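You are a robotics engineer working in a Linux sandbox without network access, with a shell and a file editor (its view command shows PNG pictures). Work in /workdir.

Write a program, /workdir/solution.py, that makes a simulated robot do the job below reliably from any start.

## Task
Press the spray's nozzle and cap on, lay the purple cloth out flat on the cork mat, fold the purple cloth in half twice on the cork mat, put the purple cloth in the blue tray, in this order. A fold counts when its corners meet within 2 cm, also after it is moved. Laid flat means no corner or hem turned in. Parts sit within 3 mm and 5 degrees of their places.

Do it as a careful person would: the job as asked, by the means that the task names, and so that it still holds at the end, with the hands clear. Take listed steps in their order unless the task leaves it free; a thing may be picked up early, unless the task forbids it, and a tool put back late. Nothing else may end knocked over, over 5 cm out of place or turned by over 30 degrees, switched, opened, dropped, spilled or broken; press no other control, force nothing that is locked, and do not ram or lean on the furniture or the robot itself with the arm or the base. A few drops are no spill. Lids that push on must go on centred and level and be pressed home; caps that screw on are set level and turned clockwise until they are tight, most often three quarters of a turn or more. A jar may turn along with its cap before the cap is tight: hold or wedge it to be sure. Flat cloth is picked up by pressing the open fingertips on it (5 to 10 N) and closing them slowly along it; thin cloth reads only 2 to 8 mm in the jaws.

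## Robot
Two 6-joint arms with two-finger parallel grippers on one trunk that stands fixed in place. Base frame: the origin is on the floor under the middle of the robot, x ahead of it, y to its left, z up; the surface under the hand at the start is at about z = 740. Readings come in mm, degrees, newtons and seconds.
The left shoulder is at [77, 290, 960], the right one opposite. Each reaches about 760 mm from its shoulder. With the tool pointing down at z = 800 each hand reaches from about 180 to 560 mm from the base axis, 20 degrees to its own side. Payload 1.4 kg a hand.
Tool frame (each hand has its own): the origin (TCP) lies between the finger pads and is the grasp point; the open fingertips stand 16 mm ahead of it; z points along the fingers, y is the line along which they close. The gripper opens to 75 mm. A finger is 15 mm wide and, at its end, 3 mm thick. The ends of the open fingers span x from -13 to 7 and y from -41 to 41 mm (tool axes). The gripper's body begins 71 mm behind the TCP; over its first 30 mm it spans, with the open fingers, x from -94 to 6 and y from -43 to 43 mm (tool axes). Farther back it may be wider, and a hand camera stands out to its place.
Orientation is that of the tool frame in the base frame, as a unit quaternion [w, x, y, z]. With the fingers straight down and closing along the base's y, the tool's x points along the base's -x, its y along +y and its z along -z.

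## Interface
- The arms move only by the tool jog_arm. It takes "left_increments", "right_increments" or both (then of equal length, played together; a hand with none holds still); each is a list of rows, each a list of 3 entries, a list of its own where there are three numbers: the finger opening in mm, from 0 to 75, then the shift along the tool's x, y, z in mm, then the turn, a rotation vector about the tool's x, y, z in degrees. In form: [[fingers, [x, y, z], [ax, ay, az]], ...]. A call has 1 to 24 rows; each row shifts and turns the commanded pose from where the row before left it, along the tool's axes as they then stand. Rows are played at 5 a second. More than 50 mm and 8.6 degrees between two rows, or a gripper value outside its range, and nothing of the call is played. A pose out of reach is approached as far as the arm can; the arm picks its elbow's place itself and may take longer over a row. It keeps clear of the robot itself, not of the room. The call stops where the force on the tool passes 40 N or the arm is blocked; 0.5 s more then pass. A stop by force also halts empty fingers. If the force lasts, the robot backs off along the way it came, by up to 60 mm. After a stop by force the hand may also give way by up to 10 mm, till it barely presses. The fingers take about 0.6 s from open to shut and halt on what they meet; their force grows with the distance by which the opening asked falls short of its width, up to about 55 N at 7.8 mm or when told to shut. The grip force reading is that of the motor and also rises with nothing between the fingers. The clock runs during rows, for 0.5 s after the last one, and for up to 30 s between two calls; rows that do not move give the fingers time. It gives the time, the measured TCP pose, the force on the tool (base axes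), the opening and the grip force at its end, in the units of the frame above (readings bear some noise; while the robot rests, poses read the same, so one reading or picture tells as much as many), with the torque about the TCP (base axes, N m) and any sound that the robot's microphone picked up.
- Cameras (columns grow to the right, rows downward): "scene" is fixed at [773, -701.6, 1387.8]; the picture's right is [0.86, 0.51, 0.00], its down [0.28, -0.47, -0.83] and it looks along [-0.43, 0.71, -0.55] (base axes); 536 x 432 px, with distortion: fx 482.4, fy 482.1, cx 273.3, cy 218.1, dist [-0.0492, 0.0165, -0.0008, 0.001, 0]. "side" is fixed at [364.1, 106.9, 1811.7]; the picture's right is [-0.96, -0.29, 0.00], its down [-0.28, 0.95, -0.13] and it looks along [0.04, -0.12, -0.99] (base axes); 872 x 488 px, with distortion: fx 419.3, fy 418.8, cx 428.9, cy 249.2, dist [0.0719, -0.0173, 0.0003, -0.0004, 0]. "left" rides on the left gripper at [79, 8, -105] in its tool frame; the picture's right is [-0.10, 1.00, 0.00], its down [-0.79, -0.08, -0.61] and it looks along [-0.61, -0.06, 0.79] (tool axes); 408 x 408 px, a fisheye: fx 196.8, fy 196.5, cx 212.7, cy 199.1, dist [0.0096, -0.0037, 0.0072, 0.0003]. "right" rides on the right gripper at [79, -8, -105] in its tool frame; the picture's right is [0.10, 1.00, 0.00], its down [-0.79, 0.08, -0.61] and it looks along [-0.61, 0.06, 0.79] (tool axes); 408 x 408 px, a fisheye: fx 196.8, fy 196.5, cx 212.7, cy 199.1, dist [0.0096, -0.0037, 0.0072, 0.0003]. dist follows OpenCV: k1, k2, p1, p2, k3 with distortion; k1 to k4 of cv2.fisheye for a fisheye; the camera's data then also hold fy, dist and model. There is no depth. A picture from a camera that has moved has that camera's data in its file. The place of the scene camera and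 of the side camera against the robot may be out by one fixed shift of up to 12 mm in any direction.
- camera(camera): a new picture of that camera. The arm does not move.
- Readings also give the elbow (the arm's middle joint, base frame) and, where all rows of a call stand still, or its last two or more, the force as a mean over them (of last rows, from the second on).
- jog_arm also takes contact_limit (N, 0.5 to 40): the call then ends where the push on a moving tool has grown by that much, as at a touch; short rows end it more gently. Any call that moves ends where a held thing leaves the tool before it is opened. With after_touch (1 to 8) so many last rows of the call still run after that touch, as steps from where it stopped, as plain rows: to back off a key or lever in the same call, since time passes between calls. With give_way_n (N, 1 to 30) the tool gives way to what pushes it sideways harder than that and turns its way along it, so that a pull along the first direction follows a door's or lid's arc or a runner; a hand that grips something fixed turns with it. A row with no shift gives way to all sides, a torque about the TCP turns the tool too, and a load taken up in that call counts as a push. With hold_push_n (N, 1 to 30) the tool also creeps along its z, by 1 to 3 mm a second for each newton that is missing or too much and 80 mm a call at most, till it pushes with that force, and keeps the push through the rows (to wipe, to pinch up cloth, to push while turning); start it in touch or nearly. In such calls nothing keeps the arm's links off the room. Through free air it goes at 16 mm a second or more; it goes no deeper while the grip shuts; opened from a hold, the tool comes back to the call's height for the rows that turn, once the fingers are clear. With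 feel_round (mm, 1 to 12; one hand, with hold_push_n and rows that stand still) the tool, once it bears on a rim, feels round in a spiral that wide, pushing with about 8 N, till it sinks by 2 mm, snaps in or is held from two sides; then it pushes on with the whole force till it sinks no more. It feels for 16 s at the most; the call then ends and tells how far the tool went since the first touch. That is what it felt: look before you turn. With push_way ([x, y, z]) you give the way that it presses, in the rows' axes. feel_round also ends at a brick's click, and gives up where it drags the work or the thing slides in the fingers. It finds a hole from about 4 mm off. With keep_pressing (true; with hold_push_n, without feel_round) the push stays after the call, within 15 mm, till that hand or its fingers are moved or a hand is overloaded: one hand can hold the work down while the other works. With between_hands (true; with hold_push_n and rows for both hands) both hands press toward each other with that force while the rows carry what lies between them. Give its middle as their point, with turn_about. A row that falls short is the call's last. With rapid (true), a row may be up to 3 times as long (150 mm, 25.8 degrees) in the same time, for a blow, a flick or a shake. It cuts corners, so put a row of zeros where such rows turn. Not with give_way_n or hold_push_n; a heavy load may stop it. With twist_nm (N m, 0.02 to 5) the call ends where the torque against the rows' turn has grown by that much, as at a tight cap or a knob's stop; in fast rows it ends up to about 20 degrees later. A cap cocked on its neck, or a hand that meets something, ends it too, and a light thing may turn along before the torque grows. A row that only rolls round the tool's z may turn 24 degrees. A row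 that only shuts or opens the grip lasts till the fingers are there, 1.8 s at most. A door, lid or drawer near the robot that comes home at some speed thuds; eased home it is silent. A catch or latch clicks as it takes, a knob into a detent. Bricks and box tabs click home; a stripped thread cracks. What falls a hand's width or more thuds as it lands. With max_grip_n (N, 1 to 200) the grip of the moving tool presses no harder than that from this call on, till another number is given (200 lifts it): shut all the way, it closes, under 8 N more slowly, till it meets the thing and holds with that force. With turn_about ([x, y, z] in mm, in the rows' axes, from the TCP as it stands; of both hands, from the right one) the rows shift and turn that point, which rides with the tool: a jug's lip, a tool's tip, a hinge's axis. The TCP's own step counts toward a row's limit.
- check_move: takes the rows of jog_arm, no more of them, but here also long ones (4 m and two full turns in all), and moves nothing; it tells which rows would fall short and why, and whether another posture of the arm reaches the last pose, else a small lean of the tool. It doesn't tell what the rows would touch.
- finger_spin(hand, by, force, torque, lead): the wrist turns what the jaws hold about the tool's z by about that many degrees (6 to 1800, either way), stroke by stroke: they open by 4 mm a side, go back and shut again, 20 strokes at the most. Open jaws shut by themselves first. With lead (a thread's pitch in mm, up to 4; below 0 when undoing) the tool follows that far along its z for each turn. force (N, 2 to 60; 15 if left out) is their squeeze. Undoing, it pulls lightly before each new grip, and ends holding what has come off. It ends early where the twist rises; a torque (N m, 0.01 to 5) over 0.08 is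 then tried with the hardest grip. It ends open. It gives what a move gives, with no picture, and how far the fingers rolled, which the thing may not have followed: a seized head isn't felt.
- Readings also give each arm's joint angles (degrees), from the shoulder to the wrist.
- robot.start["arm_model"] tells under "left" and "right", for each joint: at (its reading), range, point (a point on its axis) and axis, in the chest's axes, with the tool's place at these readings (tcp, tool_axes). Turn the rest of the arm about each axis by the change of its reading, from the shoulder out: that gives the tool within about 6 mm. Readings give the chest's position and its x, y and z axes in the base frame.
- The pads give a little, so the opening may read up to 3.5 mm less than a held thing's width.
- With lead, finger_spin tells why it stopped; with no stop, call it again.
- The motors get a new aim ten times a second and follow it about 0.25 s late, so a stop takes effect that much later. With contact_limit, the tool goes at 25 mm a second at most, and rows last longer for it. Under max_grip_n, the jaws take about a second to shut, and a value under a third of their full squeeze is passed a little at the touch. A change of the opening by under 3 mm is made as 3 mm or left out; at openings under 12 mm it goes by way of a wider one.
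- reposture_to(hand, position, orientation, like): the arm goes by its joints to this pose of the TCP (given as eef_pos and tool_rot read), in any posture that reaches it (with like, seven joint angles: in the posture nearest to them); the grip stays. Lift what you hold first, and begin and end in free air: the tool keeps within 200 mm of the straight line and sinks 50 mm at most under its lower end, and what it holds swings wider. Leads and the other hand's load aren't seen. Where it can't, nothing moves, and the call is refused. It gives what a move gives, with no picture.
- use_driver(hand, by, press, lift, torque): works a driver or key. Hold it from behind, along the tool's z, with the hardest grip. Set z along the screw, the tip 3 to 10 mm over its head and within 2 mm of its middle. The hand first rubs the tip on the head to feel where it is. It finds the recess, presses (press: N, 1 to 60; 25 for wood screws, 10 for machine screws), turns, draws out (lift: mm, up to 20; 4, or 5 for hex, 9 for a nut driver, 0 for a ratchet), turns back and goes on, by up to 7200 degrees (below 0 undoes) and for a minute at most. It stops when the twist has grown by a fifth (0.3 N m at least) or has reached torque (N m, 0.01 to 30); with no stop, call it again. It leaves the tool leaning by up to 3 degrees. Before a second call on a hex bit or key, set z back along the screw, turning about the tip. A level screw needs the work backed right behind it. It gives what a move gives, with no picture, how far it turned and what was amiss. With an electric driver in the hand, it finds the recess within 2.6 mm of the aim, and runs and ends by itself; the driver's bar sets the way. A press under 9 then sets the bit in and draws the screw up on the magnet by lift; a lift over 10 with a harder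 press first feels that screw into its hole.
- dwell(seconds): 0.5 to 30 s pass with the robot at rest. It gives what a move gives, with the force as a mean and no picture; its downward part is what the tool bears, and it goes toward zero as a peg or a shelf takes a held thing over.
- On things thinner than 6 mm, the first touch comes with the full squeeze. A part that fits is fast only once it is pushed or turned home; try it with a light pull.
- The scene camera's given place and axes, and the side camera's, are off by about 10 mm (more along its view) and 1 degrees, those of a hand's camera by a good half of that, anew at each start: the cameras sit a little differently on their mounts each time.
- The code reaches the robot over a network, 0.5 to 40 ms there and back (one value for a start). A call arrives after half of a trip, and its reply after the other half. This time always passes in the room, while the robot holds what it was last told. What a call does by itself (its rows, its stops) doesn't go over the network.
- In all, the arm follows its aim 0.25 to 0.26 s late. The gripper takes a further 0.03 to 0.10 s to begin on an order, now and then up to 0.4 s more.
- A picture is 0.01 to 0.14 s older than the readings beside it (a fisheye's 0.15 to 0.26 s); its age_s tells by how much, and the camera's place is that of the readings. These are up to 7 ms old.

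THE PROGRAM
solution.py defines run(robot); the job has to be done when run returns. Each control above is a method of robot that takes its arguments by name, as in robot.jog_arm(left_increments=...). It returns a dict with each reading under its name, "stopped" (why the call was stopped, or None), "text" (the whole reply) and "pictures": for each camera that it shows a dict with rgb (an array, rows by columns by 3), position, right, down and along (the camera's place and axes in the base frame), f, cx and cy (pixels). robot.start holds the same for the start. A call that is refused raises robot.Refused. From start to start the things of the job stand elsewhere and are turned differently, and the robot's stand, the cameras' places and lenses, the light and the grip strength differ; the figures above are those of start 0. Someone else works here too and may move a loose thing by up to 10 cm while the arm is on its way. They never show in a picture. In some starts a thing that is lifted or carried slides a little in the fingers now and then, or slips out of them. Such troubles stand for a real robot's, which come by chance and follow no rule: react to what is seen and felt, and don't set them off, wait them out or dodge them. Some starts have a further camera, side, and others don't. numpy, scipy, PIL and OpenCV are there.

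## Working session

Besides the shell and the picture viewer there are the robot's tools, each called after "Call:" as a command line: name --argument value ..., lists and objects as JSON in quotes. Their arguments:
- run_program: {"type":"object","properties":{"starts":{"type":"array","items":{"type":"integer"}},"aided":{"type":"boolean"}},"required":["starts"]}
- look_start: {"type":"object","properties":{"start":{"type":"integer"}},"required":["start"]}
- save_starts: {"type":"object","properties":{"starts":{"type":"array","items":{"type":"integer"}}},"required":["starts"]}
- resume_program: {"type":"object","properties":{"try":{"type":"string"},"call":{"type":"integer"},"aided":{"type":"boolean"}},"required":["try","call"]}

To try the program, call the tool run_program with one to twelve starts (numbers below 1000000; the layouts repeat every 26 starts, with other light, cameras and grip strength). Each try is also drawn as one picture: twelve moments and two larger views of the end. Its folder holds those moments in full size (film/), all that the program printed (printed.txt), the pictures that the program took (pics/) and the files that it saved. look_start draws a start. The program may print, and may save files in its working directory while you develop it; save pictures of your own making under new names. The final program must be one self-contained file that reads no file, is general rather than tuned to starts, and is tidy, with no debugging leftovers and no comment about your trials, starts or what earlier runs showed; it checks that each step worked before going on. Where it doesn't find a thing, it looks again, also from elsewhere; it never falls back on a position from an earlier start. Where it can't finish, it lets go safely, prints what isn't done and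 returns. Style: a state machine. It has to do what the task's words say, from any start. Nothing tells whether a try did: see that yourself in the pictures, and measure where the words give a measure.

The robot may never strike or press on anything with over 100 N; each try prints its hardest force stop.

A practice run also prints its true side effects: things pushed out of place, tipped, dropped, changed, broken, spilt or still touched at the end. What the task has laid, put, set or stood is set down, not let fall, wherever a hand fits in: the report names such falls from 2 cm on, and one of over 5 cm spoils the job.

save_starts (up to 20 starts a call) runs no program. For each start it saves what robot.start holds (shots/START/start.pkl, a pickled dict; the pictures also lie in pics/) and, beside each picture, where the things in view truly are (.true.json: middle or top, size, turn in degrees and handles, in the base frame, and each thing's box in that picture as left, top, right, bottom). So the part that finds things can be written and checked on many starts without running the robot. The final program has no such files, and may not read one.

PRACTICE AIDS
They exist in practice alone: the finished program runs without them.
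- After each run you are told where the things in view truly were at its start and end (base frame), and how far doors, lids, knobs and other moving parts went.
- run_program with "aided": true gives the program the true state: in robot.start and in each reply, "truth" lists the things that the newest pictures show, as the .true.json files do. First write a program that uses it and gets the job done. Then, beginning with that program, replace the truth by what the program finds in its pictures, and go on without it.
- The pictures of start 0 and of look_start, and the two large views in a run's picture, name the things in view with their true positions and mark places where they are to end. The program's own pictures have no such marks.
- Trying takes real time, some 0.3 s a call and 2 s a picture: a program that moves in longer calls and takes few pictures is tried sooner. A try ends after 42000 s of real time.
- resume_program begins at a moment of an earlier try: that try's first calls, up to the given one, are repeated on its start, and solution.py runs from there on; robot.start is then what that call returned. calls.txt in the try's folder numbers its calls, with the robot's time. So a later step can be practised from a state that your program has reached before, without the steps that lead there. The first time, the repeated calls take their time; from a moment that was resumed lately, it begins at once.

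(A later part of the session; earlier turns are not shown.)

```bash
cd /workdir && cat src/fold.py && cat src/job.py && cat src/main.py
```

```text
# ---------------------------------------------------------------- folding and stowing
# For a fold, corners are taken by their edges, led over an arc and laid on the other corners.

class Hold:
    """A corner of the cloth, from which one edge runs along a way and the other to a side.

    To take it, one finger pins the cloth at some depth while the other rakes the edge that lies across the way toward it."""

    OUTSIDE, inset, turn = 10.0, 14.0, 0.0

    def __init__(self, corner, way, side, depth):
        self.corner, self.way, self.side, self.depth = corner, way, side, depth

    @classmethod
    def on(cls, quad, way, side, depth):
        """The hold at that corner of a quadrangle whose edges run nearest to a way and a side."""
        axis = np.abs(unit(quad.ways) @ way).argmax() % 2
        line = unit(quad.ways[axis] - quad.ways[axis + 2])
        way = line * np.sign(line @ way)
        side = np.cross(UP, way) * np.sign(np.cross(UP, way) @ side)
        return cls(quad.corners[(quad.corners @ (way + side)).argmin()], way, side, depth)

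    @property
    def pin(self):
        return self.corner + self.way * self.depth + self.side * self.inset

    def grid(self, onward, aside):
        """Points on the mat at distances from the corner; rows run along the way."""
        return at_height(self.corner, MAT_Z + 2.0) + onward[:, None, None] * self.way + aside[None, :, None] * self.side

    def sight(self, views, sideways=True, reach=70.0):
        """Put the corner where views show it, within reach of where it was taken to be."""
        steps = np.arange(-reach, reach + 20.0)
        grid = self.grid(steps, steps)
        cloth, ground = (np.max([view.sample(kind(view.image), grid) for view in views], axis=0) for kind in (purple, bare))
        patches = blobs(ndimage.binary_opening((cloth > 0.5) & (ground < 0.5), iterations=2), 400)
        if not patches:
            raise Failed("the cloth's corner is not to be seen")
        cells = np.argwhere(patches[0])
        tip, edges = cells[cells.sum(1).argmin()], []
        for axis in (0, 1):
            lines = np.arange(tip[1 - axis] + 6, min(tip[1 - axis] + 30, len(steps)))
            edges.append(np.median(patches[0].argmax(axis)[lines]) if len(lines) else tip[axis])
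        onward, aside = (tip + edges) / 2.0 + steps[0] - 0.5
        self.corner = self.corner + onward * self.way + aside * self.side * sideways
        tag(views[-1], 'corner'); log('   corner', ints([onward, aside]), at_corner(self))


def rake_postures(holds):
    """Postures with level jaws that close along the holds' ways."""
    tilts = np.arange(-35.0, 56.0, 2.5)
    options = {arm: np.vstack([tool_axes(np.full_like(tilts, heading(hold.way) + turn), tilts) for turn in (-90.0, 90.0)])
               for arm, hold in holds.items()}
    yaws = {arm: heading(-options[arm][..., 0]) for arm in holds}
    costs = {arm: np.tile((tilts - 12.0) ** 2 / 40.0, 2) + 0.2 * np.abs(wrap(yaws[arm] - outward(arm, hold.pin)))
             + 1000.0 * (np.abs(wrap(yaws[arm] - hold.turn + arm.kin.sign * 25.0)) > 105.0) for arm, hold in holds.items()}
    spots = {arm: hold.pin - hold.way * hold.depth * 0.7 for arm, hold in holds.items()}
    return spots, *best_postures(spots, options, costs, (0.0, 60.0))


def rake(rig, holds, postures, dip, push, clear=14.0, lead=2.0):
    """Press the fingertips down, the raking one a dip lower, and shut the jaws toward the pins.

    The hand leads against the finger's friction, and presses less as the jaws come together."""
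    def pose(arm, opening, height, ahead=0.0, share=1.0):
        way = holds[arm].way
        axes = from_rotvec(np.cross(way, UP) * np.degrees(share * dip / max(opening, 16.0))) @ postures[arm]
        return tip_pose(holds[arm].pin + way * (ahead - opening / 2.0) + UP * (height - dip / 2.0), axes)

    def command(arm, goal, force):
        give = arm.kin.deflection(arm.q, arm.LINK_GIVE + arm.MOTOR_GIVE) * -force
        (point, axes), (aim, aim_axes) = hovers[arm], arm.aimed
        return goal[0] + aim - point + give[:3], from_rotvec(give[3:]) @ aim_axes @ axes.T @ goal[1]

    first = max(hold.depth + hold.OUTSIDE for hold in holds.values())
    hovers = {arm: pose(arm, first, clear) for arm in holds}
    rig.play({arm: path(arm.aimed, hovers[arm], 15.0) + [None] for arm in holds}, dict.fromkeys(holds, [first]))
    for _ in range(2):
        settle(rig, hovers)
    rows = [(first, height, 0.0, 1.0, push * share) for height, share in zip([7.0] + [2.0] * 5, (0.0, 0.0, 0.5, 1.0, 1.0, 1.0))]
    for k, opening in enumerate(np.linspace(first, SHUT, 10)[1:]):
        share = np.interp(opening, (4.0, 16.0), (0.25, 1.0))
        rows.append((opening, 2.0, lead * min(k + 1, 3) * share, share, push * share))
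    rig.play({arm: [command(arm, pose(arm, *row[:4]), row[4]) for row in rows] + [None] * 3 for arm in holds},
             dict.fromkeys(holds, [row[0] for row in rows]), exact=True, max_grip_n=200.0)
    log('   rake', [(arm.side[0], h.depth, yt(postures[arm]), ints(rot(2, -heading(h.way)) @ (tip_of(arm.pose) - h.pin)), arm.width, round(arm.force[2])) for arm, h in holds.items()])


def take(rig, seen, holds, layers=1):
    """Look at corners from close by, take them and lift them a little. A hand that gets nothing tries again, farther in."""
    empty = holds
    for views in (seen.views, [], []):
        spots, postures, cost = rake_postures(empty)
        if cost > 1000.0:
            raise Failed("the cloth's corners are out of reach")
        for arm, view in hover(rig, seen, spots, postures).items():
            holds[arm].sight(views + [view], bool(views), 28.0 if views else 45.0)
        rake(rig, empty, postures, PAR['dips'][layers - 1], PAR['pushes'][layers - 1], lead=PAR['leads'][layers - 1])
        rig.play({arm: path(arm.pose, (arm.point + UP * 14.0 + hold.way * PAR['slack'][layers - 1], arm.axes)) for arm, hold in empty.items()})
        held('taken', holds)
        empty = {arm: hold for arm, hold in holds.items() if arm not in holding(rig)}
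        if not empty:
            return
        for arm, hold in empty.items():
            arm.fingers(30.0, 3)
            hold.depth += 4.0
    raise Failed("the fingers did not get the cloth")


def let_fall(rig, ways, opening, heights=(0.0, 0.0), sweep=0.0):
    """Open the jaws forward along ways, level them, and sweep on, so that the rear finger lays the held edges over.

    The heights, over the mat, are that of the sweep and the least for the front finger."""
    plans = {}
    for arm, way in ways.items():
        start, first = tip_of(arm.aimed), arm.aimed[1]
        front = first[:, 1] * np.sign(first[:, 1] @ way)
        lean = -np.degrees(np.arcsin(front[2]))
        rows = [(width, 0.0, 0.0) for width in np.linspace(SHUT, opening, 5)[1:]] + [(opening, share, 0.0) for share in (0.25, 0.5, 0.75, 1.0)]
        rows += [(opening, 1.0, onward) for onward in np.linspace(0.0, sweep, 7)[1:]] * (sweep > 0.0)
        plans[arm] = []
        for width, share, onward in rows:
            turn = leaning(np.eye(3), way, -share * np.clip(lean, 0.0, 33.0))
            reach = turn @ front * width
            rear = max(start[2] + share * (MAT_Z + heights[0] - start[2]) * (sweep > 0.0), MAT_Z + heights[1] - reach[2])
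            plans[arm].append(tip_pose(at_height(start, rear) + way * onward + reach / 2.0, turn @ first))
    rig.play(plans, dict.fromkeys(ways, [row[0] for row in rows]))
    rise(rig, list(ways), UP * 50.0)


def put_back(rig, arm, hold):
    """Lay a corner down where it was taken."""
    rig.play({arm: path(arm.aimed, tip_pose(hold.pin + UP * 10.0, arm.aimed[1]), 12.0)})
    let_fall(rig, {arm: -hold.way}, 24.0)
    lying('put', {arm: hold})


def take_pair(rig, seen, hold):
    """Take two corners that lie on each other with the right hand. The left hand's camera shows if the lower one stays behind."""
    arm = rig.right
    for _ in range(4):
        take(rig, seen, {arm: hold}, 2)
        rise(rig, [arm], UP * 30.0 + hold.way * PAR['slack'][2])
        glide(rig, {rig.left: (hold.corner + vec(-60.0, 200.0, 190.0), tool_axes(-50.0, 15.0))})
        view, spots = rig.left.glimpse(), hold.grid(np.arange(14.0, 36.0), np.arange(6.0, 26.0))
        cloth, ground = (np.mean(view.sample(kind(view.image), spots) > 0.5) for kind in (purple, bare))
        lying('far', {arm: Hold.on(Quad(seen), -hold.way, hold.side, 0.)}, False); tag(view, 'under'); log('   under', round(float(cloth), 2), round(float(ground), 2)); held('lifted', {arm: hold})
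        if arm in holding(rig) and ground >= cloth:
            return
        put_back(rig, arm, hold)
        hold.depth += PAR['more2']
    raise Failed("the fingers did not get both layers")


def leaning(axes, way, degrees):
    """A posture leaned so that the hand's body leads along a way."""
    return from_rotvec(np.cross(UP, way) * degrees) @ axes


def fold_away(rig, holds, goals, pull):
    """Draw the cloth nearer by its held near corners, and lay these on the far ones."""
    def go(starts, ends, stages, step=16.0):
        """Stages are shares of the ways from starts to ends, heights and leans."""
        carry(rig, {arm: [starts[arm] + (ends[arm] - starts[arm]) * share + UP * height for share, height, _ in stages] for arm in holds},
              {arm: [leaning(postures[arm], -back, lean) for *_, lean in stages] for arm in holds}, step)

    def ends():
        return {arm: goal.pin - goal.way * PAR['overs'][0] for arm, goal in goals.items()}

    postures = {arm: tool_axes(heading(-arm.axes[:, 0]), 12.0) for arm in holds}
    first = {arm: at_height(tip_of(arm.pose), MAT_Z) for arm in holds}
    back = -sum(hold.way for hold in holds.values()) / 2.0
    level = np.clip(min(point[0] for point in first.values()) - 235.0, 0.0, pull)
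    starts, top = {arm: point + back * level for arm, point in first.items()}, max(22.0, np.sqrt((pull - level) * 330.0))
    go(first, starts, [(0.03, 22.0, 0.0), (0.35, 22.0, 0.0), (0.7, 22.0, 0.0), (1.0, 22.0, 0.0), (1.0, top, 0.0)], 14.0)
    for goal in goals.values():
        goal.corner = goal.corner + back * max(pull - 15.0, 0.0)
    held('pulled', holds); lying('far', goals, False)
    go(starts, ends(), [(0.04, max(35.0, top), 0.0), (0.2, max(70.0, top), 0.0), (0.42, max(115.0, top), 0.0), (0.6, 98.0, 0.0), (0.74, 70.0, 0.0)])
    for arm, goal in goals.items():
        goal.sight([arm.glimpse()])
    height, lean = PAR['hx'], PAR['lean1']
    go(starts, ends(), [(0.9, height + 22.0, lean), (1.0, height, lean)], 10.0)
    settle(rig, {arm: tip_pose(end + UP * height, arm.aimed[1]) for arm, end in ends().items()})
    lying('down', goals, False)
    let_fall(rig, {arm: -goal.way for arm, goal in goals.items()}, *PAR['fall1'])
    lying('laid', goals)


def fold_across(rig, hold, goal):
    """Lay the held end of the once folded cloth on its other end.

    The hand swings low and wide about the loose end of the new crease, so that the rest of the flap rolls over after it.
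    A stage is the hand's bearing from there, its height, its distance against that at the start, and its turn, lean and added tilt."""
    arm = rig.right
    start, end = at_height(tip_of(arm.pose), MAT_Z), goal.pin - goal.way * PAR['overs'][1] - goal.side * PAR['out2']
    first, middle = np.degrees(np.arcsin(-arm.axes[2, 0])), (start + end) / 2.0
    leans = np.arange(PAR['lean2'], -11.0, -5.0)
    last = np.array([leaning(tool_axes(heading(hold.way) + 90.0, first - 15.0), hold.way, lean) for lean in leans])
    most = leans[(strain(arm, *tip_pose(end + UP * 14.0, last)) + np.arange(len(leans)) * 10.0).argmin()]
    log('   lean', most)
    for stages in PAR['arc2']:
        points, postures = [], []
        for bearing, height, share, turn, lean, tilt in stages:
            level = np.sqrt(share ** 2 - (max(height - 14.0, 0.0) / norm(start - middle)) ** 2)
            points.append(middle + rot(2, bearing) @ (start - middle) * level + UP * height)
            postures.append(rot(2, turn) @ leaning(tool_axes(heading(hold.way) + 90.0, first + tilt), hold.way, min(lean, most)))
        carry(rig, {arm: points}, {arm: postures}, 13.0)
        both('arc', arm, hold, goal, postures[-1])
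    settle(rig, {arm: tip_pose(points[-1], arm.aimed[1])})
    lying('down', {arm: goal}, False)
    let_fall(rig, {arm: hold.way}, *PAR['fall2'])
    lying('laid', {arm: goal})


def crease_postures(tips, way, tilt, further=()):
    """Postures for pinching at spots with the jaws closing exactly along a way."""
    postures, cost = pinch_postures({arm: (tip, way, *further) for arm, tip in tips.items()}, 3.0, tilt)
    if cost > 1000.0:
        raise Failed("the cloth's middle is out of reach")
    return {arm: rot(2, wrap(2.0 * (heading(way) - heading(axes[:, 1]))) / 2.0) @ axes for arm, axes in postures.items()}


def over_tray(rig, sights):
    """Views by the left hand's camera from places (x, y from the mat's middle) and yaws, one after the other."""
    for x, y, yaw in sights:
        pose = vec(min(rig.mat.centre[0], 500.0) + x, rig.mat.centre[1] + y, 1000.0), tool_axes(yaw, 35.0)
        glide(rig, {rig.left: pose, rig.right: home(rig.right)}, {rig.left: [OPEN]})
        yield rig.left.look()


def find_tray(rig):
    """Place the tray by the left hand's camera and the fixed ones, from as many places as it takes."""
    views = [view for view in map(rig.look, rig.fixed) if view.placed]
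    for view in over_tray(rig, [(0.0, 260.0, 15.0), (-60.0, 300.0, 0.0), (20.0, 150.0, 40.0)]):
        views.append(view)
        tray = Tray.find([view], rig.mat) or Tray.find(views, rig.mat)
        if tray is not None:
            return tray
    raise Failed("the tray is not to be seen")


def pinch_crease(rig, seen, arm, offset):
    """Take the twice folded cloth by its last crease, at an offset from the middle toward the loose end. Returns the way that it faces.

    One finger pins the cloth while the other rakes the crease toward it."""
    quad, inside, outside = Quad(seen), PAR['in3'], 12.0
    side = np.cross(quad.ways, UP)[:, 1].argmax()
    way, spot = unit(np.cross(quad.ways[side], UP)), quad.corners[side] + quad.ways[side] / 2.0 - offset * unit(quad.ways[side])
    tips = {arm: seen.points[norm(seen.points - spot).argmin()] - way * (inside - outside) / 2.0}
    postures = {arm: tool_axes(heading(way) - 90.0, 25.0)}
    if strain(arm, *tip_pose(tips[arm], postures[arm])) > 1000.0:
        postures = crease_postures(tips, way, 25.0)
    hover(rig, seen, tips, postures)
    lower(rig, tips, postures, inside + outside, 22.0, 2)
    stroke(rig, {arm: -way * (inside + outside) / 2.0}, (inside + outside, SHUT), 8.0)
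    check_grip(rig, [arm], inside + outside)
    stack('rake', arm)
    return way


def tow(rig, arm, way, offset):
    """Draw the folded cloth, low and crease first, over the tray's rim, and lay it down inside.

    Held off its middle, it trails at a slant. The hand sets out and arrives along that slant, so that the cloth ends square in the tray."""
< truncated lines 268-353 >
..."Look over the bench for the bottle and the loose parts."""
        rig, arm, kind = self.rig, self.right, self.loose[0]
        go = self.count(f"putting the {kind.name} on", 9)
        views = [rig.look("scene")]
        views = views if rig.fixed["scene"] is not None else []
        wanted = [each for each in (Cap, Bottle, Nozzle) if each in self.loose + [Bottle] and not isinstance(arm.held, each)]
        rig.posts = {}
        for x, y, yaw, tilt in self.LOOKOUTS:
            pose = vec(max(min(rig.mat.centre[0], 500.0) + x, 290.0), rig.mat.centre[1] + y, 985.0), tool_axes(yaw, tilt)
            if strain(arm, *pose) < 1000.0:
                glide(rig, {arm: pose}, None if arm.held else {arm: [OPEN]})
                views.append(arm.look())
            if len(views) > 3:
                found = {}
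                for each in wanted:
                    found[each] = each.find(views, rig.mat, [part for part in found.values() if part])
                if all(found.values()):
                    break
        st('found', 'bottle', 'nozzle', 'cap')
        rig.posts = {part.name: part.post for part in found.values() if part}
        if found[Bottle] is None:
            raise Failed("the bottle is not to be seen standing on the bench")
        self.bottle, self.part = found[Bottle], found.get(kind)
        self.bottle.orient(views)
        return self.push_part if arm.held else self.inspect_part if self.part else self.check_part

    def inspect_part(self):
        """See from close by how the part rests."""
        arm, part, views = self.right, self.part, []
        out = outward(arm, part.centre)
        for turn in (-35.0, 35.0, None, 90.0, -90.0):
            turn = wrap(2.0 * (heading(self.part.axis) - out)) / 2.0 if turn is None else turn
            views.append(peek(arm, part.centre, out + turn))
            if len(views) > 1:
                self.part = type(part).rested(views, self.rig.mat, part.centre, (3.5, 1.5, 0.5, 0.2))
                log('   inspect', self.part.centre, self.part.axis, [round(self.part.agreement(view), 2) for view in views])
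                st('seen', part.name)
                if max(self.part.agreement(view) for view in views[-2:]) < 0.6:
                    raise Failed(f"the {part.name} is not where it was seen")
                if self.part.orient(views):
                    self.rig.posts[part.name] = self.part.post
                    return self.take_part if self.part.axis[2] < -0.7 else self.turn_part
        raise Failed(f"the {part.name}'s open end is not to be seen")

    def turn_part(self):
        self.count(f"standing the {self.part.name} up", 8)
        self.part = turn_over(self.right, self.part)
        return self.inspect_part

    def take_part(self):
        """Pick the standing part up with a tilt of the hand that also suits the push."""
        arm, part = self.right, self.part
        picks = grasp_poses(arm, part, FINE)[1] + 0.1 * np.abs(wrap(FINE_YAWS - outward(arm, part.centre)))
        puts = pressing_costs(arm, self.bottle, part.seat + part.hold, FINE)
        costs = picks + puts.reshape(-1, 72).min(1).repeat(72) + np.abs(FINE_TILTS - 10.0)
        log('   take', yt(FINE[costs.argmin()]), costs.min(), picks[costs.argmin()])
        awkward = costs.min() > puts.min() + 100.0 or FINE_TILTS[costs.argmin()] > max(FINE_TILTS[puts.argmin()], 10.0) + 6.0
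        if awkward and norm(part.centre - free_spot(self.rig, part)) > 80.0:
            self.count(f"fetching the {part.name}", 4)
            grasp(arm, part, FINE[(picks + np.abs(FINE_TILTS - 10.0)).argmin()])
            self.part = type(part)(put_aside(arm) + UP * part.height)
            return self.inspect_part
        grasp(arm, part, FINE[costs.argmin()])
        return self.push_part

    def push_part(self):
        if not push_on(self.right, self.bottle):
            put_aside(self.right)
            raise Failed("the part did not go on the bottle")
        let_go(self.right)
        return self.check_part

    def check_part(self):
        """Measure how high the part sits on the bottle."""
        arm, bottle, kind = self.right, self.bottle, self.loose[0]
        views = [peek(arm, bottle.foot + UP * 80.0, outward(arm, bottle.centre) + turn) for turn in (55.0, -55.0)]
        bottle.fit(views, (3.0, 1.0, 0.3, 0.1))
        self.rig.posts["bottle"] = bottle.post
        seat = bottle.foot + UP * (kind.seat + kind.length / 2)
        part = kind(seat + UP * 8.0, -UP).fit(views, (3.5, 1.0, 0.3, 0.1), [UP])
        proud = part.centre[2] - seat[2]
        log('RESULT', kind.name, part.centre - seat, [round(each.agreement(view), 2) for view in views for each in (part, bottle)])
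        st('end', kind.name, 'bottle')
        if max(part.agreement(view) for view in views) < 0.45:
            raise Failed(f"the {kind.name} is not on the bottle")
        if proud > 1.8 and self.count(f"pressing the {kind.name} home", 99) <= 3:
            press_home(arm, bottle, kind)
            return self.check_part
        if proud > 3.0:
            raise GiveUp(f"the {kind.name} sits {proud:.0f} mm too high")
        self.loose.pop(0)
        return self.find_parts if self.loose else self.locate_tray

    def locate_tray(self):
        self.count("finding the tray", 4)
        self.rig.tray = find_tray(self.rig)
        return self.look_at_cloth

    def shun_bottle(self, margin):
        place, radius, top = self.bottle.post
        self.rig.posts = {"bottle": (place, radius + margin, top + margin / 2.0 - Cap.length),
                          "cap": (place, Cap.radius + margin, top + margin / 2.0)}

    def on_mat(self, points):
        return (np.abs(self.rig.mat.local(points)) < MAT_HALF + 2.0).all()

    def near_holds(self, quad):
        return {arm: Hold.on(quad, along(0.0), along(-90.0 * arm.kin.sign), PAR['depth1']) for arm in self.rig.arms}

    def look_at_cloth(self):
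        """Tell from the cloth's outline whether it lies flat on the mat, or else how to open it further."""
        self.count("laying the cloth flat", 70)
        self.recheck = self.look_at_cloth
        self.shun_bottle(22.0)
        seen = self.seen = survey(self.rig)
        quad = Quad(seen)
        show(seen, quad, 'look')
        leeway = min(sum(area > 0.9 for area in self.areas), 3)
        straight = quad.sides.min() > SIDE - 20.0 - leeway and max(quad.gaps.max(), quad.wobble) < 13.5 + leeway / 2.0
        if straight and seen.area > 0.928 - 0.003 * leeway and self.on_mat(quad.corners) and rake_postures(self.near_holds(quad))[2] < 1000.0:
            self.held_last, self.areas = [], []
            return self.fold_first
        self.areas.append(seen.area)
        stuck = len(self.areas) > 4 and max(self.areas[-4:]) < min(max(self.areas[:-4]) + 0.03, 0.88)
        away = np.abs(self.rig.mat.local(seen.centre)).max() > 170.0
        return self.fetch_cloth if stuck or away else self.spread_cloth

    def fetch_cloth(self):
        """Bring the cloth to the mat with one hand, which also shakes its folds out."""
        self.held_last, self.areas = [], []
        fetch(self.rig, self.seen, sorted(self.seen.corners, key=lambda corner: norm(corner.point - self.rig.mat.centre) + corner.angle))
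        return self.look_at_cloth

    def spread_cloth(self):
        """Spread the cloth from two corners. While it stays doubled, pinch farther in, which takes the upper layer alone."""
        doubled = len(self.areas) > 1 and self.areas[-1] < min(self.areas[-2] + 0.05, 0.72)
        draw('spread')
        if doubled:
            return self.spread_from(self.seen.corners, 46.0, 44.0)
        return self.spread_from(self.seen.corners, *((20.0, 36.0) if self.seen.area > 0.66 else (26.0, 44.0)), self.seen.area > PAR['rakefrom'])

    def spread_from(self, corners, depth, opening, by_edges=False):
        rig = self.rig
        grips = choose_grips(rig, self.seen, corners, self.held_last, depth, by_edges)
        if grips is None:
            return self.fetch_cloth
        unlike, tips, postures, holds = grips
        mark(tips, unlike, holds)
        self.held_last = list(tips.values())
        if holds:
            self.held_last = spread_by_edges(rig, self.seen, holds)
        else:
            self.held_last = spread_by_pinches(rig, self.seen, tips, postures, opening)
        return self.look_at_cloth

    def fold_first(self):
        """Fold the near edge onto the far one, and leave the strip at the near side of the mat."""
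        rig, quad = self.rig, Quad(self.seen)
        self.count("folding the cloth", 14)
        before(); draw('fold1')
        self.shun_bottle(8.0)
        bottom = Hold.on(quad, along(-90.0), along(180.0), PAR['pre'])
        if PAR['pre'] and strain(self.left, *tip_pose(bottom.pin, tool_axes(0.0, 35.0))) < 1000.0:
            take(rig, self.seen, {self.left: bottom})
            put_back(rig, self.left, bottom)
        holds = self.near_holds(quad)
        take(rig, self.seen, holds)
        goals = {arm: Hold.on(quad, along(180.0), hold.side, hold.depth) for arm, hold in holds.items()}
        fold_away(rig, holds, goals, max(quad.corners[:, 0].max() - strip_edge(rig), 0.0))
        return self.check_first

    def check_first(self):
        """Where one half juts out beyond the other, the outline is wider or longer than half the cloth."""
        self.recheck = self.check_first
        self.seen = survey(self.rig)
        quad = Quad(self.seen)
        show(self.seen, quad, 'fold1')
        short, long = np.sort(quad.sides).reshape(2, 2)
        if not (self.on_mat(quad.corners) and 135.0 < short[0] and short[1] < PAR['short'] and SIDE - 14.0 < long[0] and long[1] < SIDE + PAR['long']):
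            return self.start_over("the first fold's corners do not meet", self.open_strip)
        return self.take_end

    def open_strip(self):
        """Spread the once folded cloth from the corners of its upper half."""
        return self.spread_from([corner for corner in self.seen.corners if corner.point[0] > self.seen.centre[0]], 36.0, 44.0)

    def open_square(self):
        """Shake the twice folded cloth out from the loose corner of its top layer."""
        loose = along(-45.0)
        fetch(self.rig, self.seen, sorted(self.seen.corners, key=lambda corner: -corner.point @ loose), 42.0)
        return self.look_at_cloth

    def take_end(self):
        """Take the strip's left end by its loose corners."""
        draw('fold2')
        self.hold, self.goal = (Hold.on(Quad(self.seen), along(way), along(180.0), PAR['depth2']) for way in (-90.0, 90.0))
        self.goal.sight(self.seen.views)
        take_pair(self.rig, self.seen, self.hold)
        self.goal.depth = self.hold.depth
        return self.fold_second

    def fold_second(self):
        """Fold the strip's left end onto its right one."""
        fold_across(self.rig, self.hold, self.goal)
        return self.check_second

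    def neat(self, quad):
        """Whether an outline is that of four layers with their corners together."""
        return 128.0 < quad.sides.min() and quad.sides.max() < PAR['quarter']

    def check_second(self):
        self.recheck = self.check_second
        self.seen = survey(self.rig)
        quad = Quad(self.seen)
        show(self.seen, quad, 'fold2')
        if not (self.on_mat(quad.corners) and self.neat(quad)):
            return self.start_over("the second fold's corners do not meet", self.open_square)
        return self.stow_cloth

    def stow_cloth(self):
        rig = self.rig
        self.count("putting the cloth in the tray", 10)
        rig.tray = find_tray(rig)
        draw('stow')
        offset = np.clip(750.0 - rig.tray.centre[0], 15.0, PAR['g3'])
        tow(rig, self.left, pinch_crease(rig, self.seen, self.left, offset), offset)
        return self.check_tray

    def check_tray(self):
        """See that the cloth lies inside the tray and is still folded."""
        rig = self.rig
        self.recheck = self.check_tray
        views = list(over_tray(rig, [(30.0, 230.0, 25.0), (20.0, 370.0, -10.0)]))
        seen = outline_in(views, self.seen.plan, Tray.FLOOR + 3.0)
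        if seen is None:
            return self.start_over("the cloth is not in the tray", self.look_at_cloth)
        self.seen = seen
        quad = Quad(seen)
        show(seen, quad, 'tray')
        if np.abs(rig.tray.local(seen.points)).max() > Tray.HALF + 4.0 or not self.neat(quad):
            return self.start_over("the cloth does not lie folded in the tray", self.open_square)
        return self.finish

    def start_over(self, reason, state):
        print(f"{reason}: laying it out again")
        self.held_last, self.areas, self.recheck = [], [], self.look_at_cloth
        return state

    def finish(self):
        glide(self.rig, {arm: home(arm) for arm in self.rig.arms})
        print("The nozzle and the cap are on, and the cloth lies in the tray, folded twice.")

    def recover(self):
        """Get the hands clear after a step that did not work, and start again from what is to be seen."""
        rig = self.rig
        if rig.mat is None:
            return self.calibrate
        if not self.loose:
            self.put_cloth_down()
        for arm in rig.arms:
            if arm.held is None and arm.width < 30.0:
                arm.fingers(arm.width + 20.0, 3)
            if arm.point[2] < 940.0:
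                arm.move(at_height(arm.point, min(arm.point[2] + 100.0, 950.0)), arm.axes, step=15.0)
        return self.find_parts if self.loose else self.recheck

    def put_cloth_down(self):
        """Lay down a cloth that is still held."""
        arms = holding(self.rig)
        if len(arms) == 2:
            self.rig.play({arm: path(arm.aimed, tip_pose(at_height(tip_of(arm.aimed), MAT_Z + 25.0), arm.aimed[1]), 20.0) for arm in arms})
            release(self.rig, arms)
        elif arms:
            other = self.left if arms[0] is self.right else self.right
            glide(self.rig, {other: home(other)}, {other: [OPEN]})
            drape(self.rig, arms[0])

    def stand_down(self, reason):
        """Let go of everything safely and tell what is left undone."""
        try:
            if self.right.held is not None:
                put_aside(self.right)
            self.recover()
        except (Failed, self.rig.robot.Refused) as trouble:
            print(f"The hands could not be got clear: {trouble}")
        undone = [f"the {kind.name} is not on" for kind in self.loose] + ["the cloth does not lie folded twice in the tray"]
        print(f"Not done: {', '.join(undone)} ({reason}).")


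def run(robot):
    job = Job(robot)
    state = job.calibrate
    try:
        while state is not None:
            try:
                state = state()
            except (Failed, robot.Refused) as trouble:
                print(f"{state.__name__}: {trouble}")
                job.count("recovering", 60)
                state = job.recover
    except GiveUp as reason:
        job.stand_down(reason)
```

Call:
resume_program --try "100_start0" --call 230 --aided true

```text
start 0: the program ran to its end; ended at 334 s after 15 calls; force stops 0; side effects: none; picture: runs/101_start0/film.png
truly, at the start (base frame, mm): screen spray bottle middle [486.0, -245.0, 797.0], turned -74.0 degrees; black spray nozzle middle [389.0, -268.0, 748.0], turned 77.0 degrees; teal spray cap middle [341.0, -250.0, 753.0], turned 71.0 degrees; purple cloth middle [371.0, 322.0, 759.0], its own corners [[451.0, 321.0, 743.0], [423.0, 248.0, 741.0], [302.0, 335.0, 741.0], [381.0, 419.0, 741.0]], 24% lying open; cork mat top [438.0, -20.0, 743.0], turned -90.0 degrees; blue tray top [633.0, 310.0, 744.0], turned -90.0 degrees; new display middle [391.0, -406.0, 755.0], turned -90.0 degrees; cracked display middle [458.0, -557.0, 775.0], turned -90.0 degrees; blue keypad cover middle [458.0, -583.0, 777.0], turned -90.0 degrees; small parts board middle [463.0, -406.0, 746.0], turned -90.0 degrees; red scrap tray middle [463.0, -751.0, 752.0], turned -90.0 degrees
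truly, at the end (base frame, mm): screen spray bottle middle [486.0, -245.0, 797.0], turned -74.0 degrees; black spray nozzle middle [389.0, -268.0, 748.0], turned 77.0 degrees; teal spray cap middle [341.0, -250.0, 753.0], turned 71.0 degrees; purple cloth middle [387.0, -75.0, 750.0], its own corners [[466.0, -122.0, 761.0], [453.0, -125.0, 744.0], [461.0, -131.0, 744.0], [467.0, -134.0, 750.0]], 26% lying open; cork mat top [438.0, -20.0, 743.0], turned -90.0 degrees; blue tray top [633.0, 310.0, 744.0], turned -90.0 degrees; small parts board middle [463.0, -406.0, 746.0], turned -90.0 degrees; new display middle [391.0, -406.0, 755.0], turned -90.0 degrees; cracked display middle [458.0, -557.0, 775.0], turned -90.0 degrees; blue keypad cover middle [458.0, -583.0, 777.0], turned -90.0 degrees
```

```bash
cd /workdir && cat runs/101_start0/dev.txt | head -40; cat runs/101_start0/printed.txt | head; cat runs/101_start0/calls.txt | tail -18 | cut -c1-200
```

```text
[235] STATE stow_cloth 318.3
[239]    hover left (-35, 25) 0.0
[239]    corner [-2,2] 0:[7,11,8] 1:[14,10,1] 2:[3,8,1] 3:[6,-1,1]
[243] STOP jog_arm stopped in row 12 (left hand): the held thing left the tool; the commanded pose is now the measured one
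[245] FAILED the fingers did not get the cloth
[245] END 334.4 {'finding the mat': 1, 'finding the tray': 1, 'laying the cloth flat': 4, 'folding the cloth': 1, 'putting the cloth in the tray': 1}
228 314.5 s jog_arm
229 314.6 s camera
230 315.6 s jog_arm
231 316.4 s jog_arm
232 317.3 s jog_arm
233 317.3 s camera
234 318.3 s jog_arm
235 318.4 s camera
236 321.2 s jog_arm
237 322.1 s jog_arm
238 323.1 s jog_arm
239 323.1 s camera
240 324.9 s jog_arm
241 325.8 s jog_arm
242 326.8 s jog_arm
243 330.5 s jog_arm
244 332.7 s jog_arm
245 334.4 s jog_arm
```

```bash
cd /workdir && cat src/cloth.py | sed -n 1,175p
```

```text
# ---------------------------------------------------------------- handling the cloth

SHUT = 1.2


def outline_in(views, plan, z=MAT_Z + 2.0):
    """The outline of the largest patch of cloth that views show, or None."""
    round_brush = cv2.getStructuringElement(cv2.MORPH_ELLIPSE, (9, 9))
    patches = blobs(cv2.morphologyEx(cloth_map(views, plan, z).astype(np.uint8), cv2.MORPH_CLOSE, round_brush), 4000)
    return Outline(patches[0], plan, views) if patches else None


def survey(rig, aside=0.0):
    """The cloth's outline, seen from above by both hands' cameras, which follow it if it lies off the mat's middle."""
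    centre = rig.mat.centre
    plan = TopMap(centre - [260.0, 400.0, 0.0], centre + [340.0, 520.0, 0.0])
    for otherwise in (150.0, -70.0, 0.0):
        poses = {arm: (vec(min(centre[0] - 90.0, 410.0), centre[1] + arm.kin.sign * 150.0 + aside, 1010.0),
                       tool_axes(aside / 6.0 - arm.kin.sign * 25.0, 22.0)) for arm in rig.arms}
        glide(rig, poses, {arm: [OPEN] for arm in rig.arms})
        found = outline_in([arm.look() for arm in rig.arms], plan)
        better = otherwise if found is None else np.clip(found.centre[1] - centre[1], -70.0, 150.0)
        if found is not None and abs(better - aside) < 120.0:
            return found
        aside = better
    raise Failed("the cloth is not to be seen")


def pinch_postures(spots, weight, tilt=10.0):
    """Postures for the hands at spots, and their cost.

    A spot is a point for the fingertips, a direction that the jaws are to be near, and any further points to be reached."""
    costs = {arm: weight * np.abs(wrap(2.0 * (YAWS + 90.0 - heading(jaws)))) / 2.0 + 0.15 * np.abs(wrap(YAWS - outward(arm, tip)))
             + 0.7 * np.abs(TILTS - tilt) + np.maximum(TILTS - 30.0, 0.0) + sum(strain(arm, *tip_pose(point, POSTURES)) for point in further)
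             for arm, (tip, jaws, *further) in spots.items()}
    return best_postures({arm: spot[0] for arm, spot in spots.items()}, dict.fromkeys(spots, POSTURES), costs, (0.0, 70.0))


def hover(rig, seen, tips, postures):
    """Bring the hands over spots of the cloth and check that it still lies as it was seen. Returns the hands' views."""
    goals = {arm: tip_pose(tips[arm] + UP * 115.0, postures[arm]) if arm in tips else home(arm)
             for arm in rig.arms if arm not in holding(rig)}
    glide(rig, goals)
    rig.play({arm: path(arm.aimed, tip_pose(tips[arm] + UP * 70.0, postures[arm])) for arm in tips})
    views = {}
    for arm, tip in tips.items():
        if norm(tip_of(arm.pose) - tip - UP * 70.0) > 25.0:
            raise Failed(f"the {arm.side} hand did not get over the cloth")
        view = views[arm] = arm.look()
        view.origin, view.axes = arm.model.camera(arm.q)
        near = (norm(seen.plan.xy - tip[:2]) < 70.0) & (ndimage.distance_transform_edt(seen.mask) > 8.0)
        missing = np.mean(seen.plan.of(view, bare(view.image), MAT_Z + 2.0)[near] > 0.5)
        log('   hover', arm.side, yt(postures[arm]), round(float(missing), 2))
        if missing > 0.15:
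            raise Failed("the cloth is not where it was seen")
    return views


def press(arm, poses, push, grips=None, **options):
    """Play poses while the fingertips are pressed down."""
    return arm.play(poses, grips, hold_push_n=push, push_way=(arm.axes.T @ -UP).tolist(), max_grip_n=200.0, **options)


def stroke(rig, shifts, openings, push):
    """Hand by hand, press the fingertips down and move the fingers from one opening to another while the hand shifts."""
    wait, rows = 9, 7
    for arm, shift in shifts.items():
        poses = [None] * wait + [(arm.aimed[0] + shift * k / rows, arm.aimed[1]) for k in range(1, rows + 1)] + [None]
        press(arm, poses, push, [openings[0]] * wait + list(np.linspace(*openings, rows + 1)[1:]))


def lower(rig, tips, postures, opening, height=12.0, rounds=1):
    """Bring the open fingertips to a height over spots, placed so that they land on them under a push."""
    goals = {arm: tip_pose(tips[arm] - 7.0 * at_height(postures[arm][:, 2], 0.0) + UP * height, postures[arm]) for arm in tips}
    rig.play({arm: path(arm.aimed, goals[arm], 15.0) + [None] for arm in tips}, dict.fromkeys(tips, [opening]))
    for _ in range(rounds):
        settle(rig, goals)


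def pinch(rig, tips, postures, opening, shifts=None):
    """Pinch the cloth up at spots. A hand that gets nothing tries once more, pressing harder."""
    lower(rig, tips, postures, opening)
    stroke(rig, shifts or dict.fromkeys(tips, np.zeros(3)), (opening, SHUT), 7.0)
    log('   pinch', [(arm.side[0], (tip_of(arm.pose) - tips[arm]).round(1).tolist(), arm.width, arm.force[2]) for arm in tips])
    for arm in set(tips) - set(holding(rig)):
        rise(rig, [arm], UP * 12.0)
        lower(rig, {arm: at_height(tip_of(arm.pose), MAT_Z)}, postures, opening)
        stroke(rig, {arm: np.zeros(3)}, (opening, SHUT), 10.0)
        log('   repinch', arm.side, arm.width)
    check_grip(rig, list(tips), opening)


def check_grip(rig, arms, opening):
    if set(holding(rig)) != set(arms):
        release(rig, arms, opening)
        raise Failed("the fingers did not get the cloth")


def settle(rig, goals):
    """Work off what the soft joints have left of a move."""
    fixes = {arm: (arm.aimed[0] + 0.85 * (point - arm.point), from_rotvec(0.7 * to_rotvec(axes @ arm.axes.T)) @ arm.aimed[1])
             for arm, (point, axes) in goals.items()}
    rig.play({arm: [fix, None] for arm, fix in fixes.items()})


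def rise(rig, arms, by=UP * 70.0):
    rig.play({arm: path(arm.pose, (arm.point + by, arm.axes), 12.0) for arm in arms})


def release(rig, arms, opening=40.0):
    rig.play(dict.fromkeys(arms, [None] * 4), dict.fromkeys(arms, np.linspace(SHUT, opening, 5)[1:]))
    rise(rig, arms)


def holding(rig):
    return [arm for arm in rig.arms if arm.grip == SHUT and 0.9 < arm.width < 14.0]


def waypoints(stages, step=60.0):
    """Points at most a step apart on the straight ways between stages, without the first."""
    points = []
    for a, b in zip(stages, stages[1:]):
        count = int(np.ceil(max(np.abs(b - a).max(), 1.0) / step))
        points += [a + (b - a) * k / count for k in range(1, count + 1)]
    return points


def carry(rig, ways, wishes, step=22.0):
    """Lead the cloth along ways, and check that it stays in the hands."""
    poses, cost = plan_carry({arm: arm.aimed for arm in ways}, ways, wishes, step)
    if cost > 1000.0:
        raise Failed("the hands cannot follow the way that the cloth has to go")
    stopped = rig.play(poses)
    if stopped or set(holding(rig)) != set(ways):
        raise Failed(f"the cloth was not carried all the way ({stopped or 'it left the fingers'})")


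def work_place(rig):
    """Where the flat cloth's middle is to lie: all on the mat, as handy as may be, and with room between it and the bottle."""
    x, y, _ = rig.posts["bottle"][0]
    beside = min(abs(x - strip_edge(rig) + 14.0), abs(x - rig.mat.centre[0] + 110.0))
    least = y + 128.0 + np.sqrt(max(145.0 ** 2 - beside ** 2, 95.0 ** 2))
    return rig.mat.centre + np.clip(vec(450.0, max(least, 2.0), MAT_Z) - rig.mat.centre, [-16.0, 0.0, 0.0], [16.0, 25.0, 0.0])


def strip_edge(rig):
    """How far ahead the once folded cloth's loose edges are to lie."""
    return max(rig.mat.centre[0] - 30.0, 430.0)


def drape(rig, arm):
    """Let the cloth hang from one hand and draw it across the mat, so that its lowest corner trails."""
    tip, side = tip_of(arm.aimed), arm.kin.sign
    middle = vec(min(rig.mat.centre[0], 470.0), *rig.mat.centre[1:])
    way = waypoints([tip, at_height(tip, max(tip[2], MAT_Z + 120.0)), middle + vec(0.0, side * 290.0, 340.0),
                     middle + vec(0.0, side * -50.0, 40.0), middle + vec(0.0, side * -130.0, 16.0)])
    carry(rig, {arm: way}, {arm: [tool_axes(side * -45.0, 15.0)] * len(way)}, 26.0)
    release(rig, [arm])


def fetch(rig, seen, corners, depth=24.0):
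    """Take the first of some corners that a hand reaches well, and drape the cloth from it."""
    options = []
    for rank, corner in enumerate(corners):
        tip = corner.point + unit(corner.inward + unit(seen.centre - corner.point)) * depth
        for arm in rig.arms:
            postures, cost = pinch_postures({arm: (tip, np.cross(UP, corner.inward))}, 0.3)
            options.append((cost + 40.0 * rank + 60.0 * (arm is rig.right), arm, tip, postures))
    cost, arm, tip, postures = min(options, key=lambda option: option[0])
    if cost > 1000.0:
        raise Failed("the cloth is out of reach")
    hover(rig, seen, {arm: tip}, postures)
    pinch(rig, {arm: tip}, postures, 52.0)
```

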